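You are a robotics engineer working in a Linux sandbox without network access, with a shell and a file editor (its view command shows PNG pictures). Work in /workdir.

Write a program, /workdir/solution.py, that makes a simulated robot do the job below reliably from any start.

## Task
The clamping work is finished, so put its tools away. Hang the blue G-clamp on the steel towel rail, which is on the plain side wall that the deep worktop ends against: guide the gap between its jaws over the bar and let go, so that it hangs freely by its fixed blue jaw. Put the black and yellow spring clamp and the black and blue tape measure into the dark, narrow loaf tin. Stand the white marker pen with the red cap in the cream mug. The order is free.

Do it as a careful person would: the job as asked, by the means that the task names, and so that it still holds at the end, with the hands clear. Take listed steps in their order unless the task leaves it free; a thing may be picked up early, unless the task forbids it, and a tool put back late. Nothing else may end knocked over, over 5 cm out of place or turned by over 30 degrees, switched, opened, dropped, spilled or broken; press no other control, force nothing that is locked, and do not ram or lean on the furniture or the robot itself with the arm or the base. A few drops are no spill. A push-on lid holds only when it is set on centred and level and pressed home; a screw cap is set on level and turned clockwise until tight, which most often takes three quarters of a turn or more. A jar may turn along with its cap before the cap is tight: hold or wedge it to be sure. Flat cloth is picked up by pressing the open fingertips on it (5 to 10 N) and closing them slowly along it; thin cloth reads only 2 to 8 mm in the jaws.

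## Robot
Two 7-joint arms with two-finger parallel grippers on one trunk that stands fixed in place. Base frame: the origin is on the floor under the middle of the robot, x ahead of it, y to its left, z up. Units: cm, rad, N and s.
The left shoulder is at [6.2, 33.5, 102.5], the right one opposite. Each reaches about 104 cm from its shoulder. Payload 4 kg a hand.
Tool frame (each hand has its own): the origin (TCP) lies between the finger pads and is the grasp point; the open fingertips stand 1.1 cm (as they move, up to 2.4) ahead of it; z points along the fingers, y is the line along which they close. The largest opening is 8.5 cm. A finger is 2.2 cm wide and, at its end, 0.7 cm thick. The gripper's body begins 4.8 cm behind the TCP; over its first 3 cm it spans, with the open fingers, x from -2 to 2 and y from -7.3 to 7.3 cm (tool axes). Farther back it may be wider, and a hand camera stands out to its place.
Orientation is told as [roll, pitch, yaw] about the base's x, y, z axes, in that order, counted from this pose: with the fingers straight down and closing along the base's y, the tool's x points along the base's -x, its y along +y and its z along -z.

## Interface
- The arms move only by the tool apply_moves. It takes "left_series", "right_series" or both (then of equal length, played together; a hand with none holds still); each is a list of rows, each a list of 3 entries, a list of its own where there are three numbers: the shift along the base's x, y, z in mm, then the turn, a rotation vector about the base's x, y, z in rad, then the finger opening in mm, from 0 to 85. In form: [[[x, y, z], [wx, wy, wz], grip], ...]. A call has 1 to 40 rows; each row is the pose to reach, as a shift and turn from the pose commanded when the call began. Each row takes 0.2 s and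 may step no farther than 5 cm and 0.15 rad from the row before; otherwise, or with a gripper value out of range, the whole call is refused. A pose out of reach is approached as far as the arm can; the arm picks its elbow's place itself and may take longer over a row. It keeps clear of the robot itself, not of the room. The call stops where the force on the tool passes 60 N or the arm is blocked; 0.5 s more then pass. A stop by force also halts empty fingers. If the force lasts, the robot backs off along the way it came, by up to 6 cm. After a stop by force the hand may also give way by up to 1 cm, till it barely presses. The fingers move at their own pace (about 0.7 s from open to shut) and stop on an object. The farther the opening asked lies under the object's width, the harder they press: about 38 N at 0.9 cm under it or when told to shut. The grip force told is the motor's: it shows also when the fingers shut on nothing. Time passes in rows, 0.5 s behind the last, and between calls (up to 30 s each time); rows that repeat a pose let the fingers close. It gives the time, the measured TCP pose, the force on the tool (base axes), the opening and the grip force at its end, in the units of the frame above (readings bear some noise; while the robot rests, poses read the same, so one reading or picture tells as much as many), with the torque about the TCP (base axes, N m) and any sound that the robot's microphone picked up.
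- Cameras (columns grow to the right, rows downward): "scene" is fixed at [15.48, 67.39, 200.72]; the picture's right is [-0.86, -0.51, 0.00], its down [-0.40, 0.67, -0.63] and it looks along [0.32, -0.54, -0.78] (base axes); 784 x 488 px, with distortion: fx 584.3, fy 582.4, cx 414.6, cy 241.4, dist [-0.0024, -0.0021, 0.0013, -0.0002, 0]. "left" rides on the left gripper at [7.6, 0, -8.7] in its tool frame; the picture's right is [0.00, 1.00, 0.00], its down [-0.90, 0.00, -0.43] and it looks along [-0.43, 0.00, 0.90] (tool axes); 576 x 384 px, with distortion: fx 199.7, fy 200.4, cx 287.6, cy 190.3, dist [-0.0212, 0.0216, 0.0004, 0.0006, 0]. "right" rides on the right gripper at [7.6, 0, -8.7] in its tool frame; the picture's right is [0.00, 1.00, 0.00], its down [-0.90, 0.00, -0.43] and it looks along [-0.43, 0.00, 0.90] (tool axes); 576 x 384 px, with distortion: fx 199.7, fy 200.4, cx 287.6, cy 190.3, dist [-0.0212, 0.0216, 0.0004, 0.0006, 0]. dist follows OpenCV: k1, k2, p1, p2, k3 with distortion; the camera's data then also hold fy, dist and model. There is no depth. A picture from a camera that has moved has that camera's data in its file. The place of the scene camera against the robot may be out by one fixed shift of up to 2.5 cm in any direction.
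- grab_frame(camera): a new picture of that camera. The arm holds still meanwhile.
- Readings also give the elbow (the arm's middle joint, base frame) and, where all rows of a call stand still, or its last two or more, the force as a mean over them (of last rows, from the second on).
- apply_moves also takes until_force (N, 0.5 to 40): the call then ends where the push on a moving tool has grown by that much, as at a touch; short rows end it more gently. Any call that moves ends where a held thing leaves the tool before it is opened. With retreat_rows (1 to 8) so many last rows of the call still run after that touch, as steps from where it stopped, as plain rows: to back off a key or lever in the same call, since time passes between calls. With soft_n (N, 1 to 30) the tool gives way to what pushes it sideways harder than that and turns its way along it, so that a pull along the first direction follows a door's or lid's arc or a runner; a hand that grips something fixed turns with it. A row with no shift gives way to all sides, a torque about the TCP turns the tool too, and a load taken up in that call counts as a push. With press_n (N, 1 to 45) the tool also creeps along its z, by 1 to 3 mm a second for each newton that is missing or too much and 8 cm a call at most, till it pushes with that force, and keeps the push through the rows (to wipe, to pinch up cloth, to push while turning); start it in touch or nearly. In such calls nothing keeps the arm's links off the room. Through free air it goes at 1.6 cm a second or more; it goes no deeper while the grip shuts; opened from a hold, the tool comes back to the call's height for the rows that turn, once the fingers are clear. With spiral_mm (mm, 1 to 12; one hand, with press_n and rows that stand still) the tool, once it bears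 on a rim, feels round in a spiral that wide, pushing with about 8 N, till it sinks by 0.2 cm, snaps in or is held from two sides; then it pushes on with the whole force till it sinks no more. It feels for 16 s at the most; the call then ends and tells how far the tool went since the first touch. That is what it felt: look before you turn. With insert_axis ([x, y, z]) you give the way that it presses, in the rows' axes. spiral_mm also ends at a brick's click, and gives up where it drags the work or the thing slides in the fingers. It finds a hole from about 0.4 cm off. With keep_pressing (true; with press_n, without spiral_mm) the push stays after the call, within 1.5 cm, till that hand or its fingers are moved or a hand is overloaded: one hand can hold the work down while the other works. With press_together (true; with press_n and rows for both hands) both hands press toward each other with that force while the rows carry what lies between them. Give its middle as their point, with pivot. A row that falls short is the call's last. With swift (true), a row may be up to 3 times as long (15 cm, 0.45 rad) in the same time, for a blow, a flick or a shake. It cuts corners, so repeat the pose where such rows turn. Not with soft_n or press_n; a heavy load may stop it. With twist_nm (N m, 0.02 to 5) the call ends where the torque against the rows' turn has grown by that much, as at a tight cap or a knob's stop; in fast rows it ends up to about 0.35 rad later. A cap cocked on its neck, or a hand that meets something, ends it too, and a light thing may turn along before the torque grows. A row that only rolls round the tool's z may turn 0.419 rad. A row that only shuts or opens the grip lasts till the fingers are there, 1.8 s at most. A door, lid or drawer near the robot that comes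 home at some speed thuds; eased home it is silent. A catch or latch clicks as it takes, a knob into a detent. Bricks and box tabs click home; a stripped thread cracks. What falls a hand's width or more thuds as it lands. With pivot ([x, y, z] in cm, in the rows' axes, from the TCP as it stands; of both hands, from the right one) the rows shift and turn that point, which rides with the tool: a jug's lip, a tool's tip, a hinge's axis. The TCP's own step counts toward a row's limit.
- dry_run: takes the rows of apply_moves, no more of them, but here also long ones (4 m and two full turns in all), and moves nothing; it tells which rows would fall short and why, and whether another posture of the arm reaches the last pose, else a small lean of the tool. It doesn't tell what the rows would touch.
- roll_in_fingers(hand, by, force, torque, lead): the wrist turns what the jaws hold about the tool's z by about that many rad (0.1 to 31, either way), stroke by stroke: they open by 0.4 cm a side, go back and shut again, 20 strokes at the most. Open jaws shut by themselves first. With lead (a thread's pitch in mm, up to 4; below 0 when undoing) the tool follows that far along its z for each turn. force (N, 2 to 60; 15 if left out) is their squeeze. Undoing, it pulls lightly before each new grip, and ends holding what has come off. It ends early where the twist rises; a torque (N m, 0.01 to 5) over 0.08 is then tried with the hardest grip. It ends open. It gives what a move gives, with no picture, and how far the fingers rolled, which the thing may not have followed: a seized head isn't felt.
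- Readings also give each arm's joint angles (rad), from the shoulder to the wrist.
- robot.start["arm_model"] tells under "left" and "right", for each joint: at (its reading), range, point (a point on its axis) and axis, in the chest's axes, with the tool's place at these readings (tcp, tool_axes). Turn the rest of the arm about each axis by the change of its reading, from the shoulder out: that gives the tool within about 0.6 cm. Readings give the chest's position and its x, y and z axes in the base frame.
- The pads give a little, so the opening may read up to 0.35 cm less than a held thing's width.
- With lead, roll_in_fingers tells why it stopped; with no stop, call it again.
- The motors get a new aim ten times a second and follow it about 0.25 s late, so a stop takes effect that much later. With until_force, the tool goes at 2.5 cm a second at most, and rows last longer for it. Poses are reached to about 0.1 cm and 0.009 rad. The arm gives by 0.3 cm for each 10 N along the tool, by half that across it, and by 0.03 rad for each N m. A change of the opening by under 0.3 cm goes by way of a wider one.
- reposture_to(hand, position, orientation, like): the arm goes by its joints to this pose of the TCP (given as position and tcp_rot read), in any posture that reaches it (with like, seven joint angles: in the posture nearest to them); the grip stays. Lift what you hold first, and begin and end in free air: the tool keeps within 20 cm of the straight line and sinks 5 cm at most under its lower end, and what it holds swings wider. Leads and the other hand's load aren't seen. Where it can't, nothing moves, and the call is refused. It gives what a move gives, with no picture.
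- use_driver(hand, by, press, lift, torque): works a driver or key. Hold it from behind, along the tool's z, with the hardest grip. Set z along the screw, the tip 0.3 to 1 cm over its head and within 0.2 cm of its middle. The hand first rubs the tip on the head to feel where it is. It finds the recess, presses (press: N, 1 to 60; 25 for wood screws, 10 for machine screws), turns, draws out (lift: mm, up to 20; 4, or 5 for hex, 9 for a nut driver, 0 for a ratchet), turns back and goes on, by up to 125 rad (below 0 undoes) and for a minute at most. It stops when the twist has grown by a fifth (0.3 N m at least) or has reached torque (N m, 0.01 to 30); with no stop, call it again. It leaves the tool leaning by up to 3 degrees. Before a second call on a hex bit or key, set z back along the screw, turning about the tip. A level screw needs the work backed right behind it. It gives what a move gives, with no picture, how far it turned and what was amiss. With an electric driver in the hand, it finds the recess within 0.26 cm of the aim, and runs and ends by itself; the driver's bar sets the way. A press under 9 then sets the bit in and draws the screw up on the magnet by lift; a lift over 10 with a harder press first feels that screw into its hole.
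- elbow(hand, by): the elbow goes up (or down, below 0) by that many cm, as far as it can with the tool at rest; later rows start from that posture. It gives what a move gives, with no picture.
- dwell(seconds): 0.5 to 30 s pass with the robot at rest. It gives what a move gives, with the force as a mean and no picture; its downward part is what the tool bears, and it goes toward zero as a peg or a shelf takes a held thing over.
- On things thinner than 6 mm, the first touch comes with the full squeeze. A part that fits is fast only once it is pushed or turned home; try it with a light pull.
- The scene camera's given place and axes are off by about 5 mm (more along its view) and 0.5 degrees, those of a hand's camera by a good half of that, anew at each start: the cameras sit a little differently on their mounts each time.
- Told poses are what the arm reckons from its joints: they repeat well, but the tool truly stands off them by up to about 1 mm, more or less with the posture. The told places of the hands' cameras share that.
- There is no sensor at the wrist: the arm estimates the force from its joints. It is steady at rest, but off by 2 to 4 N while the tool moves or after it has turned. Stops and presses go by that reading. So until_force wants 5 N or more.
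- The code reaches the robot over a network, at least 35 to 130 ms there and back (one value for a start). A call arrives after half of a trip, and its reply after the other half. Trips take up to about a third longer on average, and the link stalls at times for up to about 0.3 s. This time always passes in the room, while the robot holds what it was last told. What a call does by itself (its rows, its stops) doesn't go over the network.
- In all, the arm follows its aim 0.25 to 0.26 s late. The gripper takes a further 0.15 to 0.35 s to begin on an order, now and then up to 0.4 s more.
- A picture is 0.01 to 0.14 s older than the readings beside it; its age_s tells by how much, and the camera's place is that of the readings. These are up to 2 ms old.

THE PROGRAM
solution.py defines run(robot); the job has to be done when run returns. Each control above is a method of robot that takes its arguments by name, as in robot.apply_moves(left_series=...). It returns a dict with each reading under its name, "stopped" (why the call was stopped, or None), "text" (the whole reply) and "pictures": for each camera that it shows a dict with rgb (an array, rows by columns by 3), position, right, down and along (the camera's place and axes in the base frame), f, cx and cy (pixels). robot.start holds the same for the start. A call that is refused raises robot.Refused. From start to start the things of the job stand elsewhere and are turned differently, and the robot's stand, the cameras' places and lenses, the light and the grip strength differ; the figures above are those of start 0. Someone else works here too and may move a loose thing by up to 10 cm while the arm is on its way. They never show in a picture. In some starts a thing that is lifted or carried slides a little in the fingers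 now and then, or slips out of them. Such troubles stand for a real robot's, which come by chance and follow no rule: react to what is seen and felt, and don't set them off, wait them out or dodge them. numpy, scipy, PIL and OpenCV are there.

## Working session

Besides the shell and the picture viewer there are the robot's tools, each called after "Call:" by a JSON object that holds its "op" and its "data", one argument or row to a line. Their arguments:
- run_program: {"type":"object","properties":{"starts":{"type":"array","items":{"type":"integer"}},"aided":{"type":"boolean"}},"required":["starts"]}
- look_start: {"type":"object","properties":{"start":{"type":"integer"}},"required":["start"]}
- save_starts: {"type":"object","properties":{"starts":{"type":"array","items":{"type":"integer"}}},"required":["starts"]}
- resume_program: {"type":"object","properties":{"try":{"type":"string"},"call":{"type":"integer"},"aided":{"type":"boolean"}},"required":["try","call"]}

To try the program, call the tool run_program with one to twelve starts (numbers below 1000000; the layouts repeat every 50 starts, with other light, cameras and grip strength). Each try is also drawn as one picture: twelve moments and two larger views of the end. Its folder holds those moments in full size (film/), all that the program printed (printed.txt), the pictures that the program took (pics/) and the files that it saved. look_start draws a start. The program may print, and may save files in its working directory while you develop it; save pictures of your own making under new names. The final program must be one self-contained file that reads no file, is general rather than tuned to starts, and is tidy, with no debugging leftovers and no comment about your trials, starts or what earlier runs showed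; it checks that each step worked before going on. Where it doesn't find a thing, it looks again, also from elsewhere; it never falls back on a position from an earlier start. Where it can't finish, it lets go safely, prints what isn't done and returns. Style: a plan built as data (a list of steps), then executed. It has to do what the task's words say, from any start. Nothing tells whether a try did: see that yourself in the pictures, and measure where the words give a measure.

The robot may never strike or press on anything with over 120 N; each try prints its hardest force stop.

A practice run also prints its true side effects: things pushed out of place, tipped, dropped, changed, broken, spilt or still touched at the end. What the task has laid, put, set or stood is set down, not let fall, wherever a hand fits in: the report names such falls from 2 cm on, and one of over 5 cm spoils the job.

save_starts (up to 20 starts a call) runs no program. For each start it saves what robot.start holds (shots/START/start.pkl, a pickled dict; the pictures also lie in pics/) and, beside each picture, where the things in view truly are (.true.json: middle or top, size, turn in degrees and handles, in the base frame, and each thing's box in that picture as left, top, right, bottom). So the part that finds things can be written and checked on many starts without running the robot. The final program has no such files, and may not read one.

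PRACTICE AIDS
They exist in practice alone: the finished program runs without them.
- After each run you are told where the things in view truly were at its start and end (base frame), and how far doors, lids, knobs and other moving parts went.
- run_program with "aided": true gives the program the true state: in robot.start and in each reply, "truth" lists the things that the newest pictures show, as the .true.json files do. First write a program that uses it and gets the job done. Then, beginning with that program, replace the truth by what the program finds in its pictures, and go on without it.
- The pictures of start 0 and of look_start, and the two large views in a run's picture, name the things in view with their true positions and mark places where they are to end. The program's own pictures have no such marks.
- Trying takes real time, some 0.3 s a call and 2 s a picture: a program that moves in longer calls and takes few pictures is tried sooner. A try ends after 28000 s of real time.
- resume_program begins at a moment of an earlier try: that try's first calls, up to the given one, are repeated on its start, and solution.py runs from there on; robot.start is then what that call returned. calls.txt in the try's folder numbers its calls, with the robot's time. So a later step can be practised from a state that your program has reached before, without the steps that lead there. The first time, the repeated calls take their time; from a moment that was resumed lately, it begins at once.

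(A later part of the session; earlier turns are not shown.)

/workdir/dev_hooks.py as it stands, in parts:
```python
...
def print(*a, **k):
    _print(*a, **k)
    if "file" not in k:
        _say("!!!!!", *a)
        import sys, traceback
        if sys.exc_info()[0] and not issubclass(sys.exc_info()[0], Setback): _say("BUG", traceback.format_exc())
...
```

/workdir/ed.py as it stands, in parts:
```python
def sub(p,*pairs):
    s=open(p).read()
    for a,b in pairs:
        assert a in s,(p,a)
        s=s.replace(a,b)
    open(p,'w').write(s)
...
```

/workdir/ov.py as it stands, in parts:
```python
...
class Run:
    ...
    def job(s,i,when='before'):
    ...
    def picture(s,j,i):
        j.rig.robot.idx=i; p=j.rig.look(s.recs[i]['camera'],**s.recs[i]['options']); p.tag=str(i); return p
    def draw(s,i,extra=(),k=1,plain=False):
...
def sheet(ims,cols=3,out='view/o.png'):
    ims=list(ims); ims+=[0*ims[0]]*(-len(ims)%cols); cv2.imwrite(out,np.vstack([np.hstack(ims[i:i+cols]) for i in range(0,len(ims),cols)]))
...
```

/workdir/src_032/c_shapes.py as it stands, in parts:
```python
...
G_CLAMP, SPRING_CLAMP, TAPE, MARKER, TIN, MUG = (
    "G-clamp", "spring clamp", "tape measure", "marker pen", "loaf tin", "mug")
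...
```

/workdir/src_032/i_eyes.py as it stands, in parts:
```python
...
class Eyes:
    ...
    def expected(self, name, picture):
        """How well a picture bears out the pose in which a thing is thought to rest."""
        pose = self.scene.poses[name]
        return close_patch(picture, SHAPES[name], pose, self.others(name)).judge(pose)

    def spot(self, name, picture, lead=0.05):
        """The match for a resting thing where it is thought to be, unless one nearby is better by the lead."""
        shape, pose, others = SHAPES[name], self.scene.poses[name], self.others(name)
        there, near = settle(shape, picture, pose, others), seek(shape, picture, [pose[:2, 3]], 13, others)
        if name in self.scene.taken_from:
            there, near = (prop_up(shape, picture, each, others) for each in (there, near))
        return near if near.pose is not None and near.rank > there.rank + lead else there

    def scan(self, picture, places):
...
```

```bash
cd /workdir && for r in 032_start113 030_start102 032_start120 032_start133 032_start105; do echo == $r; grep -v "viewpoint\|look \|scan" runs/$r/trace.txt | grep -B9 -A1 "met something\|no grasp" | cut -c1-190 | head -24; done
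```

```text
== 032_start113
 375.8  98    repost l (69.5 20.7 118.3 y-133) w8.47/0 F [-1.  2. -5.]  
 377.6  98    repost l (81.1 6.9 103.8 y-164) w8.47/0 F [ 0.  2. -7.]  
 377.6  99    spot #44l G-clamp (81.3 7.7 91.0 y-162) m0.91 v0.64 o0.31 d0.50
 377.6  99    spot #44l loaf tin (64.0 33.7 90.0 y138) m0.38 v0.01 o0.01 d0.78
 377.6 100    spot #44l G-clamp (81.3 7.7 91.0 y-162) m0.91 v0.64 o0.31 d0.50
 383.3 100    apply_ l (78.5 5.8 95.8 y-162) w8.47/0 F [-1. -0.  2.]  
 383.3 101    spot #45l G-clamp (81.4 7.5 91.0 y-166) m0.89 v1.00 o0.55 d0.78
 383.3 101    confirm #45l G-clamp True
 386.9 101    apply_ l (80.2 6.3 93.4 y-162) w8.47/0 F [ 0. -1. -2.] stopped in row 10 (left hand): the force on the tool changed by as much as was asked; the  
 386.9 101 !!!!! hang the G-clamp on the towel rail: the left hand met something 2.0 cm before its aim
 389.1 101    apply_ l (81.1 6.8 103.7 y-163) w8.47/0 F [ 1. -1. -1.]  
== 030_start102
  78.7  29    repost r (85.5 -26.8 122.0 y12) w8.50/0 F [ 0. -0. -0.]  
  82.1  29    repost r (84.9 -23.8 104.6 y-35) w8.50/0 F [ 0.  0. -0.]  
  82.1  30    spot #10r G-clamp (83.6 -26.7 91.0 y-122) m0.93 v0.96 o0.56 d0.57
  82.1  30    spot #10r G-clamp (83.6 -26.7 91.0 y-121) m0.93 v0.97 o0.56 d0.34
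  85.1  30    apply_ r (84.9 -23.8 104.6 y-35) w4.29/0 F [ 1.  0. -1.]  
  89.0  30    apply_ r (82.6 -21.8 96.9 y-31) w4.29/0 F [-0. -1.  1.]  
  89.0  30    spot #11r G-clamp (83.7 -26.8 91.0 y-122) m0.94 v0.89 o0.58 d0.36
  89.0  30    confirm #11r G-clamp True
  92.3  30    apply_ r (84.1 -22.7 94.4 y-31) w4.33/0 F [ 1. -1.  1.] stopped in row 12 (right hand): the force on the tool changed by as much as was asked; the 
  92.3  30 !!!!! hang the G-clamp on the towel rail: the right hand met something 2.0 cm before its aim
  94.9  30    apply_ r (84.7 -23.8 104.5 y-35) w4.29/0 F [ 0.  1. -1.]  
--
  96.5  37 PICK G-clamp right c16.0 lean33 w2.3 at[-3.6 -0.1  0.2] z[-0.    0.59 -0.81] y[1. 0. 0.] bite0.84
 103.5  37    apply_ r (84.7 -23.2 104.6 y-34) w8.50/0 F [ 1.  1. -1.]  
 103.5  37    spot #12r G-clamp (83.6 -26.7 91.0 y-122) m0.93 v0.97 o0.57 d0.26
 103.5  37    spot #12r G-clamp (83.6 -26.7 91.0 y-123) m0.93 v0.97 o0.57 d0.10
 105.8  37    apply_ r (84.8 -23.2 104.6 y-34) w4.33/0 F [ 0.  2. -0.]  
 109.6  37    apply_ r (82.8 -21.8 96.9 y-32) w4.33/0 F [-0. -2. -0.]  
 109.6  38    spot #13r G-clamp (83.7 -26.7 91.0 y-122) m0.94 v0.88 o0.58 d0.26
 109.6  38    confirm #13r G-clamp True
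 112.9  38    apply_ r (84.2 -22.7 94.2 y-33) w4.33/0 F [-0.  1.  1.] stopped in row 11 (right hand): the force on the tool changed by as much as was asked; the 
 112.9  38 !!!!! hang the G-clamp on the towel rail: the right hand met something 1.9 cm before its aim
 115.2  38    apply_ r (84.6 -23.2 104.6 y-34) w4.33/0 F [-0. -0.  0.]  
--
== 032_start120
 218.2  76    fit_load #24l #25r d0.83 at[-0.2  0.   0.2] z[-0.41  0.   -0.91] y[-0.  1. -0.]
 218.2  77    spot #25r loaf tin (71.1 49.0 90.0 y-140) m0.56 v1.00 o0.28 d1.64
 218.2  77    confirm #24l #25r loaf tin True
 218.2  78 PLACE loaf tin left c2.3 lean23 w3.2 (75.7 54.5 94.8 y-46)
 221.6  78    apply_ l (75.3 54.1 108.3 y143) w3.20/40 F [ 1. -0. -1.]  
 223.8  78    apply_ l (75.2 54.1 104.3 y142) w3.20/40 F [ 1.  0. -2.]  
 225.8  78    apply_ l (75.2 54.1 100.7 y142) w3.20/40 F [ 2.  2. -2.]  
 228.9  78    dwell after: stopped in row 12 (left hand): the force on the tool changed by as much as was asked; the commanded pose now lies on the row's line, as far along as the tool got
 230.3  78    apply_ l (75.2 54.1 99.0 y142) w3.20/41 F [ 0. -2. -2.]  
 230.3  78 !!!!! put the tape measure into the loaf tin: the left hand met something 3.4 cm before its aim
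 232.5  78    apply_ l (75.3 54.1 108.2 y143) w3.20/40 F [ 2. -1. -3.]  
== 032_start133
 243.9  87    repost l (74.6 34.4 112.3 y41) w3.21/37 F [-1. -2. -6.]  
 245.9  87    repost l (72.8 35.4 108.0 y36) w3.21/37 F [-1. -1. -4.]  
 245.9  87    fit_load #27l #28r d0.00 at[-0.4  0.   0.3] z[ 0.04  0.   -1.  ] y[ 0.  1. -0.]
 245.9  87    spot #28r loaf tin (70.3 41.6 90.0 y132) m0.80 v0.81 o0.37 d2.67
 245.9  87    confirm #27l #28r loaf tin True
 245.9  89 PLACE loaf tin left c1.2 lean24 w3.2 (72.9 34.6 94.4 y-142)
 250.3  89    apply_ l (72.9 35.4 104.1 y35) w3.21/37 F [0. 0. 0.]  
 252.2  89    dwell after: stopped in row 4 (left hand): the force on the tool changed by as much as was asked; the commanded pose now lies on the row's line, as far along as the tool got
 253.6  89    apply_ l (72.8 35.4 102.2 y36) w3.21/37 F [-2. -3. -2.]  
 253.6  89 !!!!! put the tape measure into the loaf tin: the left hand met something 1.6 cm before its aim
 255.1  89    apply_ l (72.8 35.4 108.1 y36) w3.21/37 F [-2. -0. -6.]  
== 032_start105
  63.0  20    spot #8l tape measure (33.0 41.6 93.3 y-128) m0.61 v1.00 o0.66 d1.20
  63.0  20    spot #8l mug (25.8 68.2 90.0 y173) m0.93 v0.20 o0.13 d0.96
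  63.0  20    spot #8l spring clamp (63.8 24.3 91.2 y-158) m0.00 v0.00 o0.00 d0.00
  63.0  21    spot #8l tape measure (33.0 41.6 93.3 y-128) m0.61 v1.00 o0.66 d1.20
  63.0  21    spot #8l loaf tin (54.7 48.7 90.0 y44) m0.69 v0.88 o0.31 d23.98
  63.0  21    spot #8l marker pen (39.3 54.7 90.9 y-154) m0.84 v0.98 o0.64 d0.27
  63.0  21 ===== True
  63.0  21 ===== put the spring clamp into the loaf tin
  63.0  34    best grasp spring clamp None
  63.0  34 !!!!! put the spring clamp into the loaf tin: no grasp of the spring clamp leads to the loaf tin
  80.1  35    repost l (43.0 34.8 115.2 y-27) w8.50/0 F [ 2.  0. -1.]  
```

```bash
cd /workdir && grep "loaf tin\|=====" runs/032_start105/trace.txt | cut -c1-150 | head -40; cat runs/032_start105/printed.txt | head; python3 ov.py 032_start105 6 7 8 9
```

```text
   0.0   0 ===== survey the room
  29.8  11 ===== True
  29.8  11 ===== locate the towel rail
  43.0  14 ===== True
  43.0  14 ===== locate the things on the worktop
  45.8  15    spot #5l loaf tin (56.0 41.9 90.0 y134) m0.85 v1.00 o0.52 d1.03
  45.8  16    spot #5l loaf tin (56.0 41.9 90.0 y134) m0.86 v1.00 o0.52 d1.12
  58.6  19    spot #7l loaf tin (42.6 54.9 90.0 y91) m0.55 v0.00 o0.02 d27.01
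  63.0  21    spot #8l loaf tin (54.7 48.7 90.0 y44) m0.69 v0.88 o0.31 d23.98
  63.0  21 ===== True
  63.0  21 ===== put the spring clamp into the loaf tin
  63.0  34 !!!!! put the spring clamp into the loaf tin: no grasp of the spring clamp leads to the loaf tin
  82.0  36    spot #9l loaf tin (56.2 42.0 90.0 y-44) m0.75 v0.53 o0.26 d24.14
 100.1  43    spot #10l loaf tin (64.4 45.4 90.0 y68) m0.57 v0.82 o0.20 d23.39
 115.3  45 PLACE loaf tin left c4.2 lean35 w1.7 (54.5 43.7 93.7 y-44)
 139.9  53    spot #14r loaf tin (56.5 40.9 90.0 y134) m0.73 v1.00 o0.45 d1.14
 139.9  53    confirm #13l #14r loaf tin True
 139.9  53 PLACE loaf tin left c2.7 lean33 w1.6 (54.5 43.7 92.7 y-44)
 152.7  54    spot #16r loaf tin (56.5 41.1 90.0 y134) m0.81 v0.67 o0.35 d1.07
 152.7  54    confirm #15l #16r loaf tin True
 163.0  55    spot #17l loaf tin (56.0 42.1 90.0 y133) m0.85 v1.00 o0.47 d0.58
 163.0  55 ===== True
 163.0  55 ===== put the tape measure into the loaf tin
 181.2  62    spot #18l loaf tin (56.1 42.3 90.0 y133) m0.76 v0.07 o0.06 d0.27
 197.6  64 PLACE loaf tin left c2.6 lean2 w3.2 (59.5 36.6 94.5 y-136)
 209.3  66    spot #22r loaf tin (56.8 40.3 90.0 y132) m0.72 v0.99 o0.34 d2.00
 209.3  66    confirm #21l #22r loaf tin False
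 209.3  66 !!!!! put the tape measure into the loaf tin: the loaf tin is no longer where it was
 211.8  66    spot #23l loaf tin (56.0 42.3 90.0 y133) m0.85 v0.98 o0.46 d0.30
 211.8  66    spot #23l loaf tin (56.0 42.3 90.0 y133) m0.85 v0.98 o0.46 d0.30
 217.5  69 PLACE loaf tin left c2.8 lean5 w3.2 (60.9 38.1 95.1 y-136)
 225.9  70    spot #26r loaf tin (56.6 40.9 90.0 y132) m0.71 v0.94 o0.39 d1.75
 225.9  70    confirm #25l #26r loaf tin True
 225.9  71 PLACE loaf tin left c2.3 lean4 w3.2 (59.6 36.9 94.7 y-136)
 239.6  71    confirm #27l #28r loaf tin None
 239.6  72    spot #29s loaf tin (56.2 42.3 90.0 y134) m0.75 v0.64 o0.32 d0.33
 239.6  72    confirm #29s loaf tin True
 248.2  73    spot #30l loaf tin (56.0 42.2 90.0 y133) m0.81 v1.00 o0.47 d0.19
 248.2  73 ===== True
 248.2  73 ===== stand the marker pen in the mug
put the spring clamp into the loaf tin: no grasp of the spring clamp leads to the loaf tin
put the tape measure into the loaf tin: the loaf tin is no longer where it was
All the tools are put away.
sim time 433 pictures 52
```

View /workdir/view/o.png

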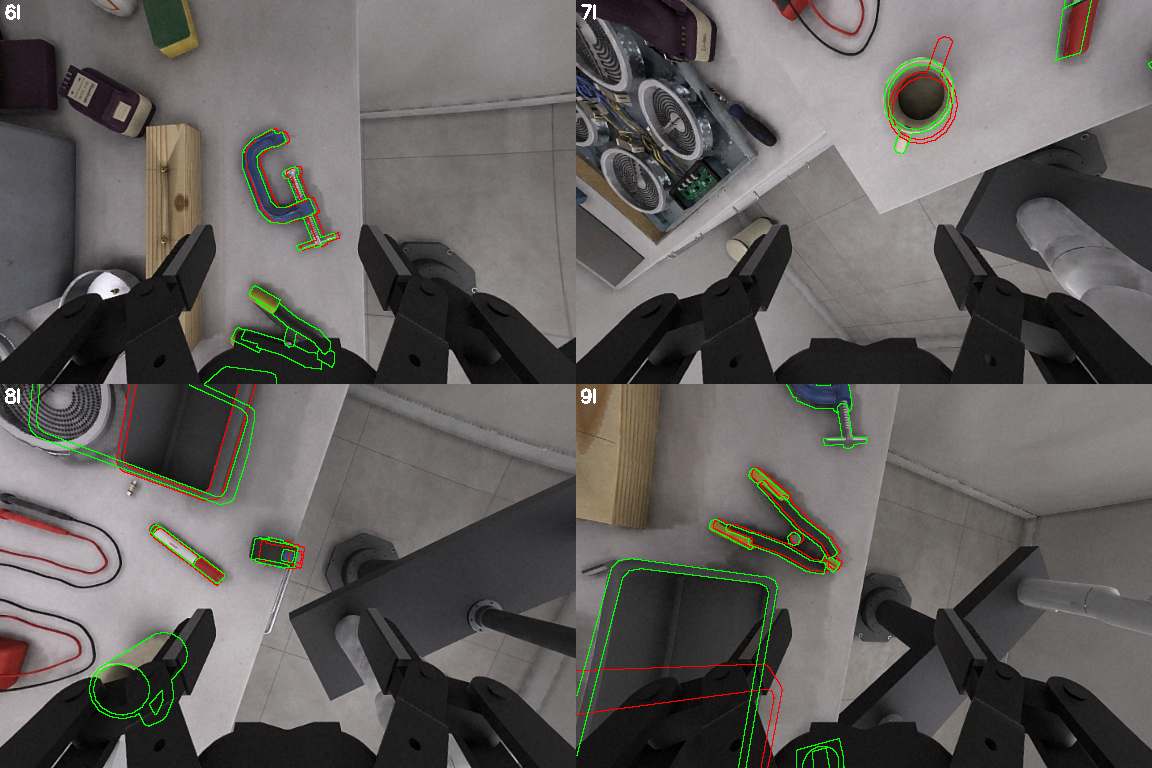

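```bash
cd /workdir && cat src/d_vision.py; cat ov.py
```

```text
# ------------------------------------------------------------------- vision

COLOUR_WEIGHTS = {"blue": 1.0, "yellow": 1.0, "red": 1.0, "red-dot": 1.0, "cream": 1.0,
                  "dark": 0.6, "hollow": 0.6, "shaded": 0.5, "steel": 0.4, "white": 0.3}


class Picture:
    """A camera picture as hue and lightness, with the distance at which the robot blocks each pixel."""

    def __init__(self, data, robot_balls):
        self.eye = np.array(data["position"], float)
        self.axes = np.array([data["right"], data["down"], data["along"]], float).T
        self.focal = np.array([data["f"], data.get("fy", data["f"])])
        self.centre = np.array([data["cx"], data["cy"]])
        self.lens = data.get("dist", np.zeros(5))
        logs = np.log(cv2.GaussianBlur(np.asarray(data["rgb"], np.float32), (0, 0), 0.7) + 6)
        self.light = logs.mean(axis=2)
        hue = logs[..., :2] - logs[..., 1:]
        hue -= np.median(hue[self.light > np.median(self.light)], axis=0)
        self.cover = self._cover(robot_balls)
        self.layers = np.dstack([hue, self.light, self.cover])

    def _cover(self, balls):
        rows, columns = self.light.shape
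        rays = self.rays(np.dstack(np.meshgrid(np.arange(1.5, columns, 4), np.arange(1.5, rows, 4))))
        cover = np.full(rays.shape[:2], 999, np.float32)
        for centre, radius in zip(balls[:, :3] - self.eye, balls[:, 3]):
            distance = np.linalg.norm(centre)
            if distance > radius + 2:
                hit = rays @ centre > np.sqrt(distance ** 2 - radius ** 2)
                cover[hit] = np.minimum(cover[hit], distance - radius)
        return cv2.resize(cover, (columns, rows), interpolation=cv2.INTER_NEAREST)

    def rays(self, pixels):
        plane = (pixels - self.centre) / self.focal
        return unit(plane @ self.axes[:, :2].T + self.axes[:, 2])

    def pixels(self, points):
        local = ((points - self.eye) @ self.axes).astype(np.float32)
        depth = np.maximum(local[..., 2], 1e-3)
        x, y = np.clip(local[..., 0] / depth, -3, 3), np.clip(local[..., 1] / depth, -3, 3)
        k1, k2, p1, p2, k3 = map(float, self.lens)
        r = np.minimum(x * x + y * y, 3.5)
        scale = 1 + r * (k1 + r * (k2 + r * k3))
        u = (x * scale + 2 * p1 * x * y + p2 * (r + 2 * x * x)) * float(self.focal[0]) + float(self.centre[0])
        v = (y * scale + 2 * p2 * x * y + p1 * (r + 2 * y * y)) * float(self.focal[1]) + float(self.centre[1])
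        return np.where(local[..., 2] > 1, u, np.float32(-9)), v

    def sample(self, layers, points):
        """The layers' values where a grid of points appears; zero outside the picture."""
        return cv2.remap(layers, *self.pixels(points), cv2.INTER_LINEAR)


def colour_maps(reddish, yellowish, light, glint, sparkle):
    """How surely each pixel shows each colour, from 0 to 1.

    light is relative to the wider surroundings and glint to the nearest ones; sparkle is fine contrast.
    """
    blue = ramp(-yellowish - 0.5 * reddish, 0.10, 0.30)
    yellow = ramp(yellowish - np.maximum(reddish - 0.2, 0), 0.20, 0.50)
    red = ramp(reddish - 0.7 * np.maximum(yellowish, 0), 0.15, 0.50)
    cream = ramp(yellowish, 0.03, 0.11) * ramp(reddish - 0.4 * yellowish, 0.14, 0.06)
    plain = 1 - np.maximum(np.maximum(blue, yellow), red)
    dark = plain * ramp(light, -0.35, -0.85)
    return {"blue": blue, "yellow": yellow, "red": red, "red-dot": red, "cream": cream,
            "shaded": cream * ramp(light, -0.15, -0.5), "dark": dark, "hollow": dark,
            "white": plain * ramp(glint, 0.0, 0.08), "steel": plain * ramp(sparkle, 0.015, 0.06)}


@dataclass
class Sighting:
    """match: how well the visible share of the thing has its colours; outline: how well its edges fit."""
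    pose: np.ndarray = None
    match: float = 0.0
    visible: float = 0.0
    outline: float = 0.0

    @property
    def merit(self):
        return self.match * self.visible + min(self.match, 0.15) * (1 - self.visible)

    @property
    def rank(self):
        return self.merit + self.outline


class Patch:
    """The part of a picture that falls on a square plane, made ready to compare with one shape."""

    def __init__(self, picture, shape, plane, half, scale, others):
        self.shape, self.plane, self.scale, self.middle = shape, plane, scale, int(half * scale)
        self.to_plane = inverse(plane)
        self.eye = carry(self.to_plane, picture.eye[None])[0]
        self.offsets = np.arange(-self.middle, self.middle + 1) / scale
        points = plane[:3, 3] + self.offsets[None, :, None] * plane[:3, 0] + self.offsets[:, None, None] * plane[:3, 1]
        reddish, yellowish, light, cover = np.moveaxis(picture.sample(picture.layers, points), -1, 0)
        free = cover > np.linalg.norm(points - picture.eye, axis=-1) + 3
        light = np.where(free, light - np.percentile(light[free], 75), 0) if free.any() else 0 * light
        maps = colour_maps(reddish, yellowish, light, light - self._blur(light, 1.2),
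                           self._blur(abs(light - self._blur(light, 0.4)), 0.25))
        shown = np.dstack([maps[colour] for colour in shape.colours]).astype(np.float32)
        telling = np.array([COLOUR_WEIGHTS[colour] == 1 for colour in shape.colours])
        self.known = free[..., None] | (telling & (shown > 0.5))
        for neighbour, pose in others:
            outline = cv2.dilate(self.draw(pose, neighbour).max(axis=2), np.ones((3, 3))) > 0
            nearer = np.linalg.norm(pose[:3, 3] - picture.eye) < np.linalg.norm(plane[:3, 3] - picture.eye) + 4
            if nearer and not (neighbour.walls and neighbour.parts[0].box.at(pose).distance(plane[:3, 3]) < 0):
                self.known[outline] &= telling & (shown[outline] > 0.5)
            self.known[outline] &= [colour.replace("hollow", "dark") not in neighbour.colours for colour in shape.colours]
        self.shown = np.where(self.known, shown, 0).astype(np.float32)
        self.weights = np.array([COLOUR_WEIGHTS[colour] for colour in shape.colours], np.float32)
        by_light = [colour in ("dark", "hollow") for colour in shape.colours]
        relief = (np.where(by_light, -3 * light[..., None], self.shown) * self.known).astype(np.float32)
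        relief -= self._blur(relief, 0.6) / np.maximum(self._blur(self.known.astype(np.float32), 0.6), 1e-3)
        self.gain = (self.known * self.weights * (self.shown - 0.5 + relief)).astype(np.float32)

    def _blur(self, layers, width):
        return cv2.GaussianBlur(layers, (0, 0), width * self.scale).reshape(layers.shape)

    def draw(self, pose, shape=None):
        """One layer for each of the shape's colours, set where the camera would see it."""
        shape, local = shape or self.shape, self.to_plane @ pose
        rays = carry(local, shape.corners) - self.eye
        reach = abs(self.eye[2]) / np.maximum(-np.sign(self.eye[2]) * rays[:, 2], 0.5)
        spots = (((self.eye[:2] + rays[:, :2] * reach[:, None]) * self.scale + self.middle) * 16).astype(np.int32)
        canvas = np.zeros((len(self.offsets), len(self.offsets), len(shape.colours)), np.float32)
        for i in np.argsort(-np.linalg.norm(carry(local, shape.middles) - self.eye, axis=1)):
            hull = cv2.convexHull(spots[shape.spans[i]:shape.spans[i + 1]])
            cv2.fillConvexPoly(canvas, hull, shape.paints[i], shift=4)
        return canvas

    def fit(self, pose):
        """Area by which the picture bears a pose out."""
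        return float(np.vdot(self.draw(pose), self.gain)) / self.scale ** 2

    def _ring(self, canvas):
        layer = canvas[..., self.shape.colours.index(self.shape.key)]
        inner, outer = (cv2.dilate(layer, cv2.getStructuringElement(cv2.MORPH_ELLIPSE, (size, size)))
                        for size in (2 * int(width * self.scale) + 1 for width in (0.8, 2.8)))
        return outer - inner

    def judge(self, pose):
        """The sighting of the thing at a pose."""
        canvas, key = self.draw(pose), self.shape.colours.index(self.shape.key)
        visible = (canvas * self.known).sum(axis=(0, 1))
        matched = (canvas * self.shown).sum(axis=(0, 1)) / (visible + 0.1 * self.scale ** 2)
        ring = self._ring(canvas) * self.known[..., key]
        spill = (ring * self.shown[..., key]).sum() / (ring.sum() + 1)
        match = min(matched[key], np.average(matched, weights=self.weights * (visible > 0) + 1e-6)) - spill
        areas = canvas.sum(axis=(0, 1)) + 1
        return Sighting(pose, match, np.average(visible / areas, weights=self.weights),
                        np.vdot(canvas, self.gain) / (areas @ self.weights))

    def sweep(self, pose):
        """A rough match for the pose shifted to each pixel of the plane."""
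        canvas, key = self.draw(pose), self.shape.colours.index(self.shape.key)
        ring = self._ring(canvas)
        areas = canvas.sum(axis=(0, 1))
        weights = self.weights * (areas > 3 * self.scale ** 2)
        stencil = canvas / (areas + 1) * weights / (weights.sum() + 0.01)
        stencil[..., key] -= ring / (ring.sum() + 1)
        rows, columns = np.nonzero(stencil.any(axis=2))
        top, left = rows.min(initial=self.middle), columns.min(initial=self.middle)
        stencil = stencil[top:rows.max(initial=self.middle) + 1, left:columns.max(initial=self.middle) + 1]
        shown = np.where(self.known, self.shown, np.float32(0.25))
        return sum(cv2.filter2D(shown[..., i], -1, stencil[..., i], anchor=(int(self.middle - left), int(self.middle - top)))
                   for i in range(len(self.weights)))


def polish(score, pose, frame, freedoms, step=0.7, lever=6.0):
    """Climbs to the best pose nearby; freedoms index the frame's three shifts and three turns."""
    def moved(amounts):
        motion = np.zeros(6)
        motion[freedoms] = amounts
        change = shift(motion[:3])
        change[:3, :3] = cv2.Rodrigues(motion[3:] / lever)[0]
        return frame @ change @ inverse(frame) @ pose

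    best = np.zeros(len(freedoms))
    for size in (step, -step / 2):
        simplex = best + size * np.eye(len(best) + 1, len(best), -1)
        best = minimize(lambda amounts: -score(moved(amounts)), best, method="Nelder-Mead",
                        options={"initial_simplex": simplex, "xatol": 0.06, "fatol": np.inf}).x
    return moved(best)


def close_patch(picture, shape, poses, others):
    """A patch that faces the camera and takes in the thing at a pose, or at each of several."""
    places = carry(poses, shape.centre[None]).reshape(-1, 3)
    middle = places.mean(axis=0)
    half = shape.radius + 4 + np.linalg.norm(places - middle, axis=1).max()
    return Patch(picture, shape, facing(middle, middle - picture.eye, picture.axes[:, 0]), half, min(5.0, 100 / half), others)


def settle(shape, picture, pose, others):
    """Fits a thing that rests on a level surface near a given pose."""
    patch = close_patch(picture, shape, pose, others)
    return patch.judge(polish(patch.fit, pose, shift(pose[:3, 3]), [0, 1, 5]))


def prop_up(shape, picture, sighting, others):
    """The sighting, or a clearly better one in which the thing leans on something, its lowest corner on the worktop."""
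    if sighting.visible < 0.5:
        return sighting
    middle = carry(sighting.pose, shape.centre[None])[0]
    patch, sight = close_patch(picture, shape, sighting.pose, others), unit(picture.eye - middle)

    def grounded(pose):
        return shift(sight * (WORKTOP - carry(pose, shape.corners)[:, 2].min()) / max(sight[2], 0.3)) @ pose

    def score(pose):
        return patch.fit(grounded(pose)) - 2 * np.linalg.norm(pose[2, :3] - sighting.pose[2, :3]) ** 2

    seeds = about(middle, 0.35 * np.array([0 * X, X, -X, Y, -Y])) @ sighting.pose
    best = patch.judge(grounded(max((polish(score, seed, shift(middle), [0, 1, 3, 4, 5]) for seed in seeds), key=score)))
    return best if best.rank > sighting.rank + 0.06 and np.linalg.norm((best.pose - sighting.pose)[2, :3]) > 0.25 else sighting


def guesses(shape, picture, place, reach, others, level):
    """Rough matches (score, pose) for a thing that rests within reach of a place."""
    plane = shift(place[0], place[1], level + carry(shape.rests[0], shape.centre[None])[0, 2])
    patch = Patch(picture, shape, plane, reach + shape.radius + 3, min(2.5, 22 / shape.radius), others)
    if patch.shown[..., shape.colours.index(shape.key)].max() < 0.5:
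        return
    yaws = np.radians(np.arange(0, 180 if shape.symmetric else 360, 12))
    poses = np.array([flat(place[0], place[1], yaw, level) @ rest for rest in shape.rests for yaw in yaws])
    scores = np.array([patch.sweep(pose) for pose in poses])
    xs, ys = np.meshgrid(patch.offsets, patch.offsets)
    scores[:, np.maximum(abs(xs), abs(ys)) > reach] = -9
    for _ in range(5):
        index, row, column = np.unravel_index(scores.argmax(), scores.shape)
        x, y = xs[row, column], ys[row, column]
        yield scores[index, row, column], shift(x, y, 0) @ poses[index]
        alike = apart(poses, poses[index])[1] < 0.7
        scores[alike[:, None, None] & (np.hypot(xs - x, ys - y) < shape.radius / 2)] = -9


def seek(shape, picture, places, reach, others, level=WORKTOP):
    """The best match for a thing that rests near one of the places, if anything there has its colour."""
    rough = sorted((guess for place in places for guess in guesses(shape, picture, place, reach, others, level)),
                   key=lambda guess: -guess[0])
    sightings = [settle(shape, picture, pose, others) for score, pose in rough[:8] if score > rough[0][0] - 0.25]
    return max(sightings, key=lambda sighting: sighting.rank, default=Sighting())
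from lib import *
import os
class Run:
    def __init__(s,r):
        s.dir=sorted(glob.glob(f'/workdir/runs/{r}') or glob.glob(f'/workdir/runs/{r}*'))[-1]; s.recs=pickle.load(open(s.dir+'/recs.pkl','rb')); s.start=pickle.load(open(s.dir+'/start.pkl','rb'))
        fs=sorted(f for f in os.listdir(s.dir+'/pics') if f.endswith('png') and not f.startswith('000'))
        fs.sort(key=lambda f:int(f.split('_')[0]))
        calls=[l.split() for l in open(s.dir+'/calls.txt')]
        by={}
        for f in fs: by.setdefault(int(f.split('_')[0]),[]).append(f)
        s.files=[]; k=0; keys=sorted(by)
        for rec in s.recs:
            while not (len(by[keys[k]])==1 and rec['camera'] in by[keys[k]][0] and s._near(by[keys[k]][0],rec)): k+=1
            s.files.append(s.dir+'/pics/'+by[keys[k]][0]); k+=1
    def _near(s,f,rec):
        if rec['camera']=='scene': return True
        c=json.load(open(s.dir+'/pics/'+f[:-4]+'.json')); return np.linalg.norm((toolpose(rec['before']['readings'],rec['camera'])@CAMERA_IN_TOOL)[:3,3]-c['position'])<1.5
    def data(s,i):
        c=pic(s.files[i])
        return c
    def job(s,i,when='before'):
        st=s.recs[i][when]; me=s
        class R:
            Refused=RuntimeError; start=s.start; idx=i
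            def grab_frame(r,camera): return {'pictures':{camera:me.data(r.idx)}}
        j=Job(R()); j.rig.readings.update(st['readings']); j.scene.poses=dict(st['poses']); j.scene.last_seen=dict(st['poses']); j.scene.taken_from=dict(st['poses']); j.scene.homes=dict(st['homes']); j.rig.scene_shift=st['shift']
        if st['rail'] is not None: j.scene.set_rail(st['rail'])
        j.rig.loads={h:Load(n,P.copy(),st.get('bites',{}).get(h,0.8)) for h,(n,P) in st['loads'].items()}
        for h,l in j.rig.loads.items(): j.scene.taken_from.setdefault(l.name,None)
        return j
    def picture(s,j,i):
        j.rig.robot.idx=i; p=j.rig.look(s.recs[i]['camera'],**s.recs[i]['options']); p.tag=str(i); return p
    def draw(s,i,extra=(),k=1,plain=False):
        rec=s.recs[i]; c=s.data(i); items=[]
        if rec['camera']=='scene': c['position']=c['position']+rec['before']['shift']
        nxt=i
        while nxt+1<len(s.recs) and s.recs[nxt+1]['before']['readings']['time_s']==rec['before']['readings']['time_s'] and s.recs[nxt+1]['camera']!=rec['camera'] and nxt==i: nxt+=1
        for st,col in ((rec['before'],(0,0,255)),(s.recs[nxt].get('after',rec['before']),(0,255,0))):
            if plain: break
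            items+=[(n,P,col) for n,P in st['poses'].items()]
            items+=[(n,toolpose(rec['before']['readings'],h)@P,col) for h,(n,P) in st['loads'].items() if h in rec['before']['loads']]
        im=overlay(c,items+list(extra),k)
        R=rec.get('after',rec['before'])['rail']
        if R is not None and not plain:
            W=carry(R,RAIL_LINE); W=W[(W-c['position'])@c['along']>2]
            for u,v in np.clip(proj(c,W),-999,2999): cv2.circle(im,(int(u*k),int(v*k)),2,(0,255,255),-1)
        cv2.putText(im,'%d%s'%(i,rec['camera'][0]),(4,18),0,.6,(255,255,255),2); return cv2.resize(im,(576*k,384*k))
def sheet(ims,cols=3,out='view/o.png'):
    ims=list(ims); ims+=[0*ims[0]]*(-len(ims)%cols); cv2.imwrite(out,np.vstack([np.hstack(ims[i:i+cols]) for i in range(0,len(ims),cols)]))
if __name__=='__main__':
    r=Run(sys.argv[1]); ids=list(map(int,sys.argv[2:])); sheet([r.draw(i) for i in ids],3 if len(ids)>4 else 2)
```

```bash
cd /workdir && cat > /tmp/p8.py <<'E'
import sys; sys.path.insert(0,'/workdir')
from ed import *
sub('src/i_eyes.py',('''        return near if near.pose is not None and near.rank > there.rank + lead else there
''','''        merely_cut_off = 0.3 < there.visible < near.visible - 0.15 and there.match > near.match
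        return near if near.pose is not None and near.rank > there.rank + lead and not merely_cut_off else there
'''))
E
python3 /tmp/p8.py; cat > /tmp/t.py <<'E'
import sys; sys.path.insert(0,'/workdir')
from ov import *
r=Run('032_start105')
for i in (7,8,10):
    j=r.job(i); p=r.picture(j,i); s=j.eyes.spot(TIN,p); print(i,j.scene.poses[TIN][:2,3],s.pose[:2,3],s.match,s.visible,j.eyes.expected(TIN,p))
a=Run('032_start133'); b=Run('032_start120')
sheet([a.draw(27),a.draw(28),a.draw(29),b.draw(24),b.draw(25),b.draw(26)],3)
E
python3 /tmp/t.py | grep -v "^ "; grep -v "viewpoint\|scan" runs/032_start133/trace.txt | grep -A22 "met something" | cut -c1-150
```

```text
7 [56.01 41.94] [42.62 54.93] 0.55347073 0.00288118 Sighting(pose=array([[-0.7 , -0.71,  0.  , 56.01],
8 [56.01 41.94] [55.88 41.55] 0.8117486 0.6280722 Sighting(pose=array([[-0.7 , -0.71,  0.  , 56.01],
10 [56.23 42.03] [55.8  42.01] 0.59612787 0.4967427 Sighting(pose=array([[-0.71, -0.71,  0.  , 56.23],
 253.6  89 !!!!! put the tape measure into the loaf tin: the left hand met something 1.6 cm before its aim
 255.1  89    apply_ l (72.8 35.4 108.1 y36) w3.21/37 F [-2. -0. -6.]  
 257.4  89    repost l (63.4 37.6 114.8 y25) w3.21/37 F [-1. -1. -5.]  
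 257.4  89 look #29l [ 68.  41. 124.]
 257.4  90    spot #29l loaf tin (70.1 42.1 90.0 y133) m0.82 v1.00 o0.47 d3.16
 257.4  90    spot #29l G-clamp (88.8 17.1 91.0 y-156) m0.90 v0.98 o0.57 d0.21
 257.4  90    spot #29l mug (46.2 58.8 90.0 y-124) m0.94 v1.00 o0.52 d0.29
 257.4  90    spot #29l loaf tin (70.1 42.1 90.0 y133) m0.82 v1.00 o0.47 d3.16
 257.4  91    spot #29l marker pen (27.1 54.0 90.9 y-178) m0.81 v0.68 o0.27 d12.11
 262.1  91    repost r (53.9 -12.3 126.4 y80) w8.50/0 F [ 2. -0.  2.]  
 264.4  91    repost r (30.9 -32.9 130.6 y91) w8.50/0 F [ 1. -1.  0.]  
 264.4  91 look #30l [ 68.  41. 124.]
 264.4  91    fit_load #30l d0.54 at[-0.3  0.  -0. ] z[ 0.1  0.  -1. ] y[0. 1. 0.]
 264.4  93 PLACE loaf tin left c1.8 lean24 w3.2 (74.1 36.0 94.4 y-136)
 268.4  93    repost l (73.9 36.6 107.8 y41) w3.21/38 F [-2. -2. -4.]  
 271.1  94    repost r (45.9 -11.5 125.8 y108) w8.50/0 F [ 2. -1. -0.]  
 273.4  94    repost r (55.2 7.7 121.0 y103) w8.50/0 F [ 1. -0.  1.]  
 276.2  94    repost r (63.0 19.4 108.3 y52) w8.50/0 F [3. 0. 1.]  
 276.2  94 look #31l [ 77.  44. 116.]
 276.2  94 look #32r [ 62.  15. 119.]
 276.2  94    fit_load #31l #32r d0.55 at[-0.4  0.   0.4] z[ 0.12 -0.   -0.99] y[-0.  1.  0.]
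 276.2  95    spot #32r loaf tin (70.3 41.6 90.0 y132) m0.73 v0.95 o0.37 d0.70
 276.2  95    confirm #31l #32r loaf tin True
```

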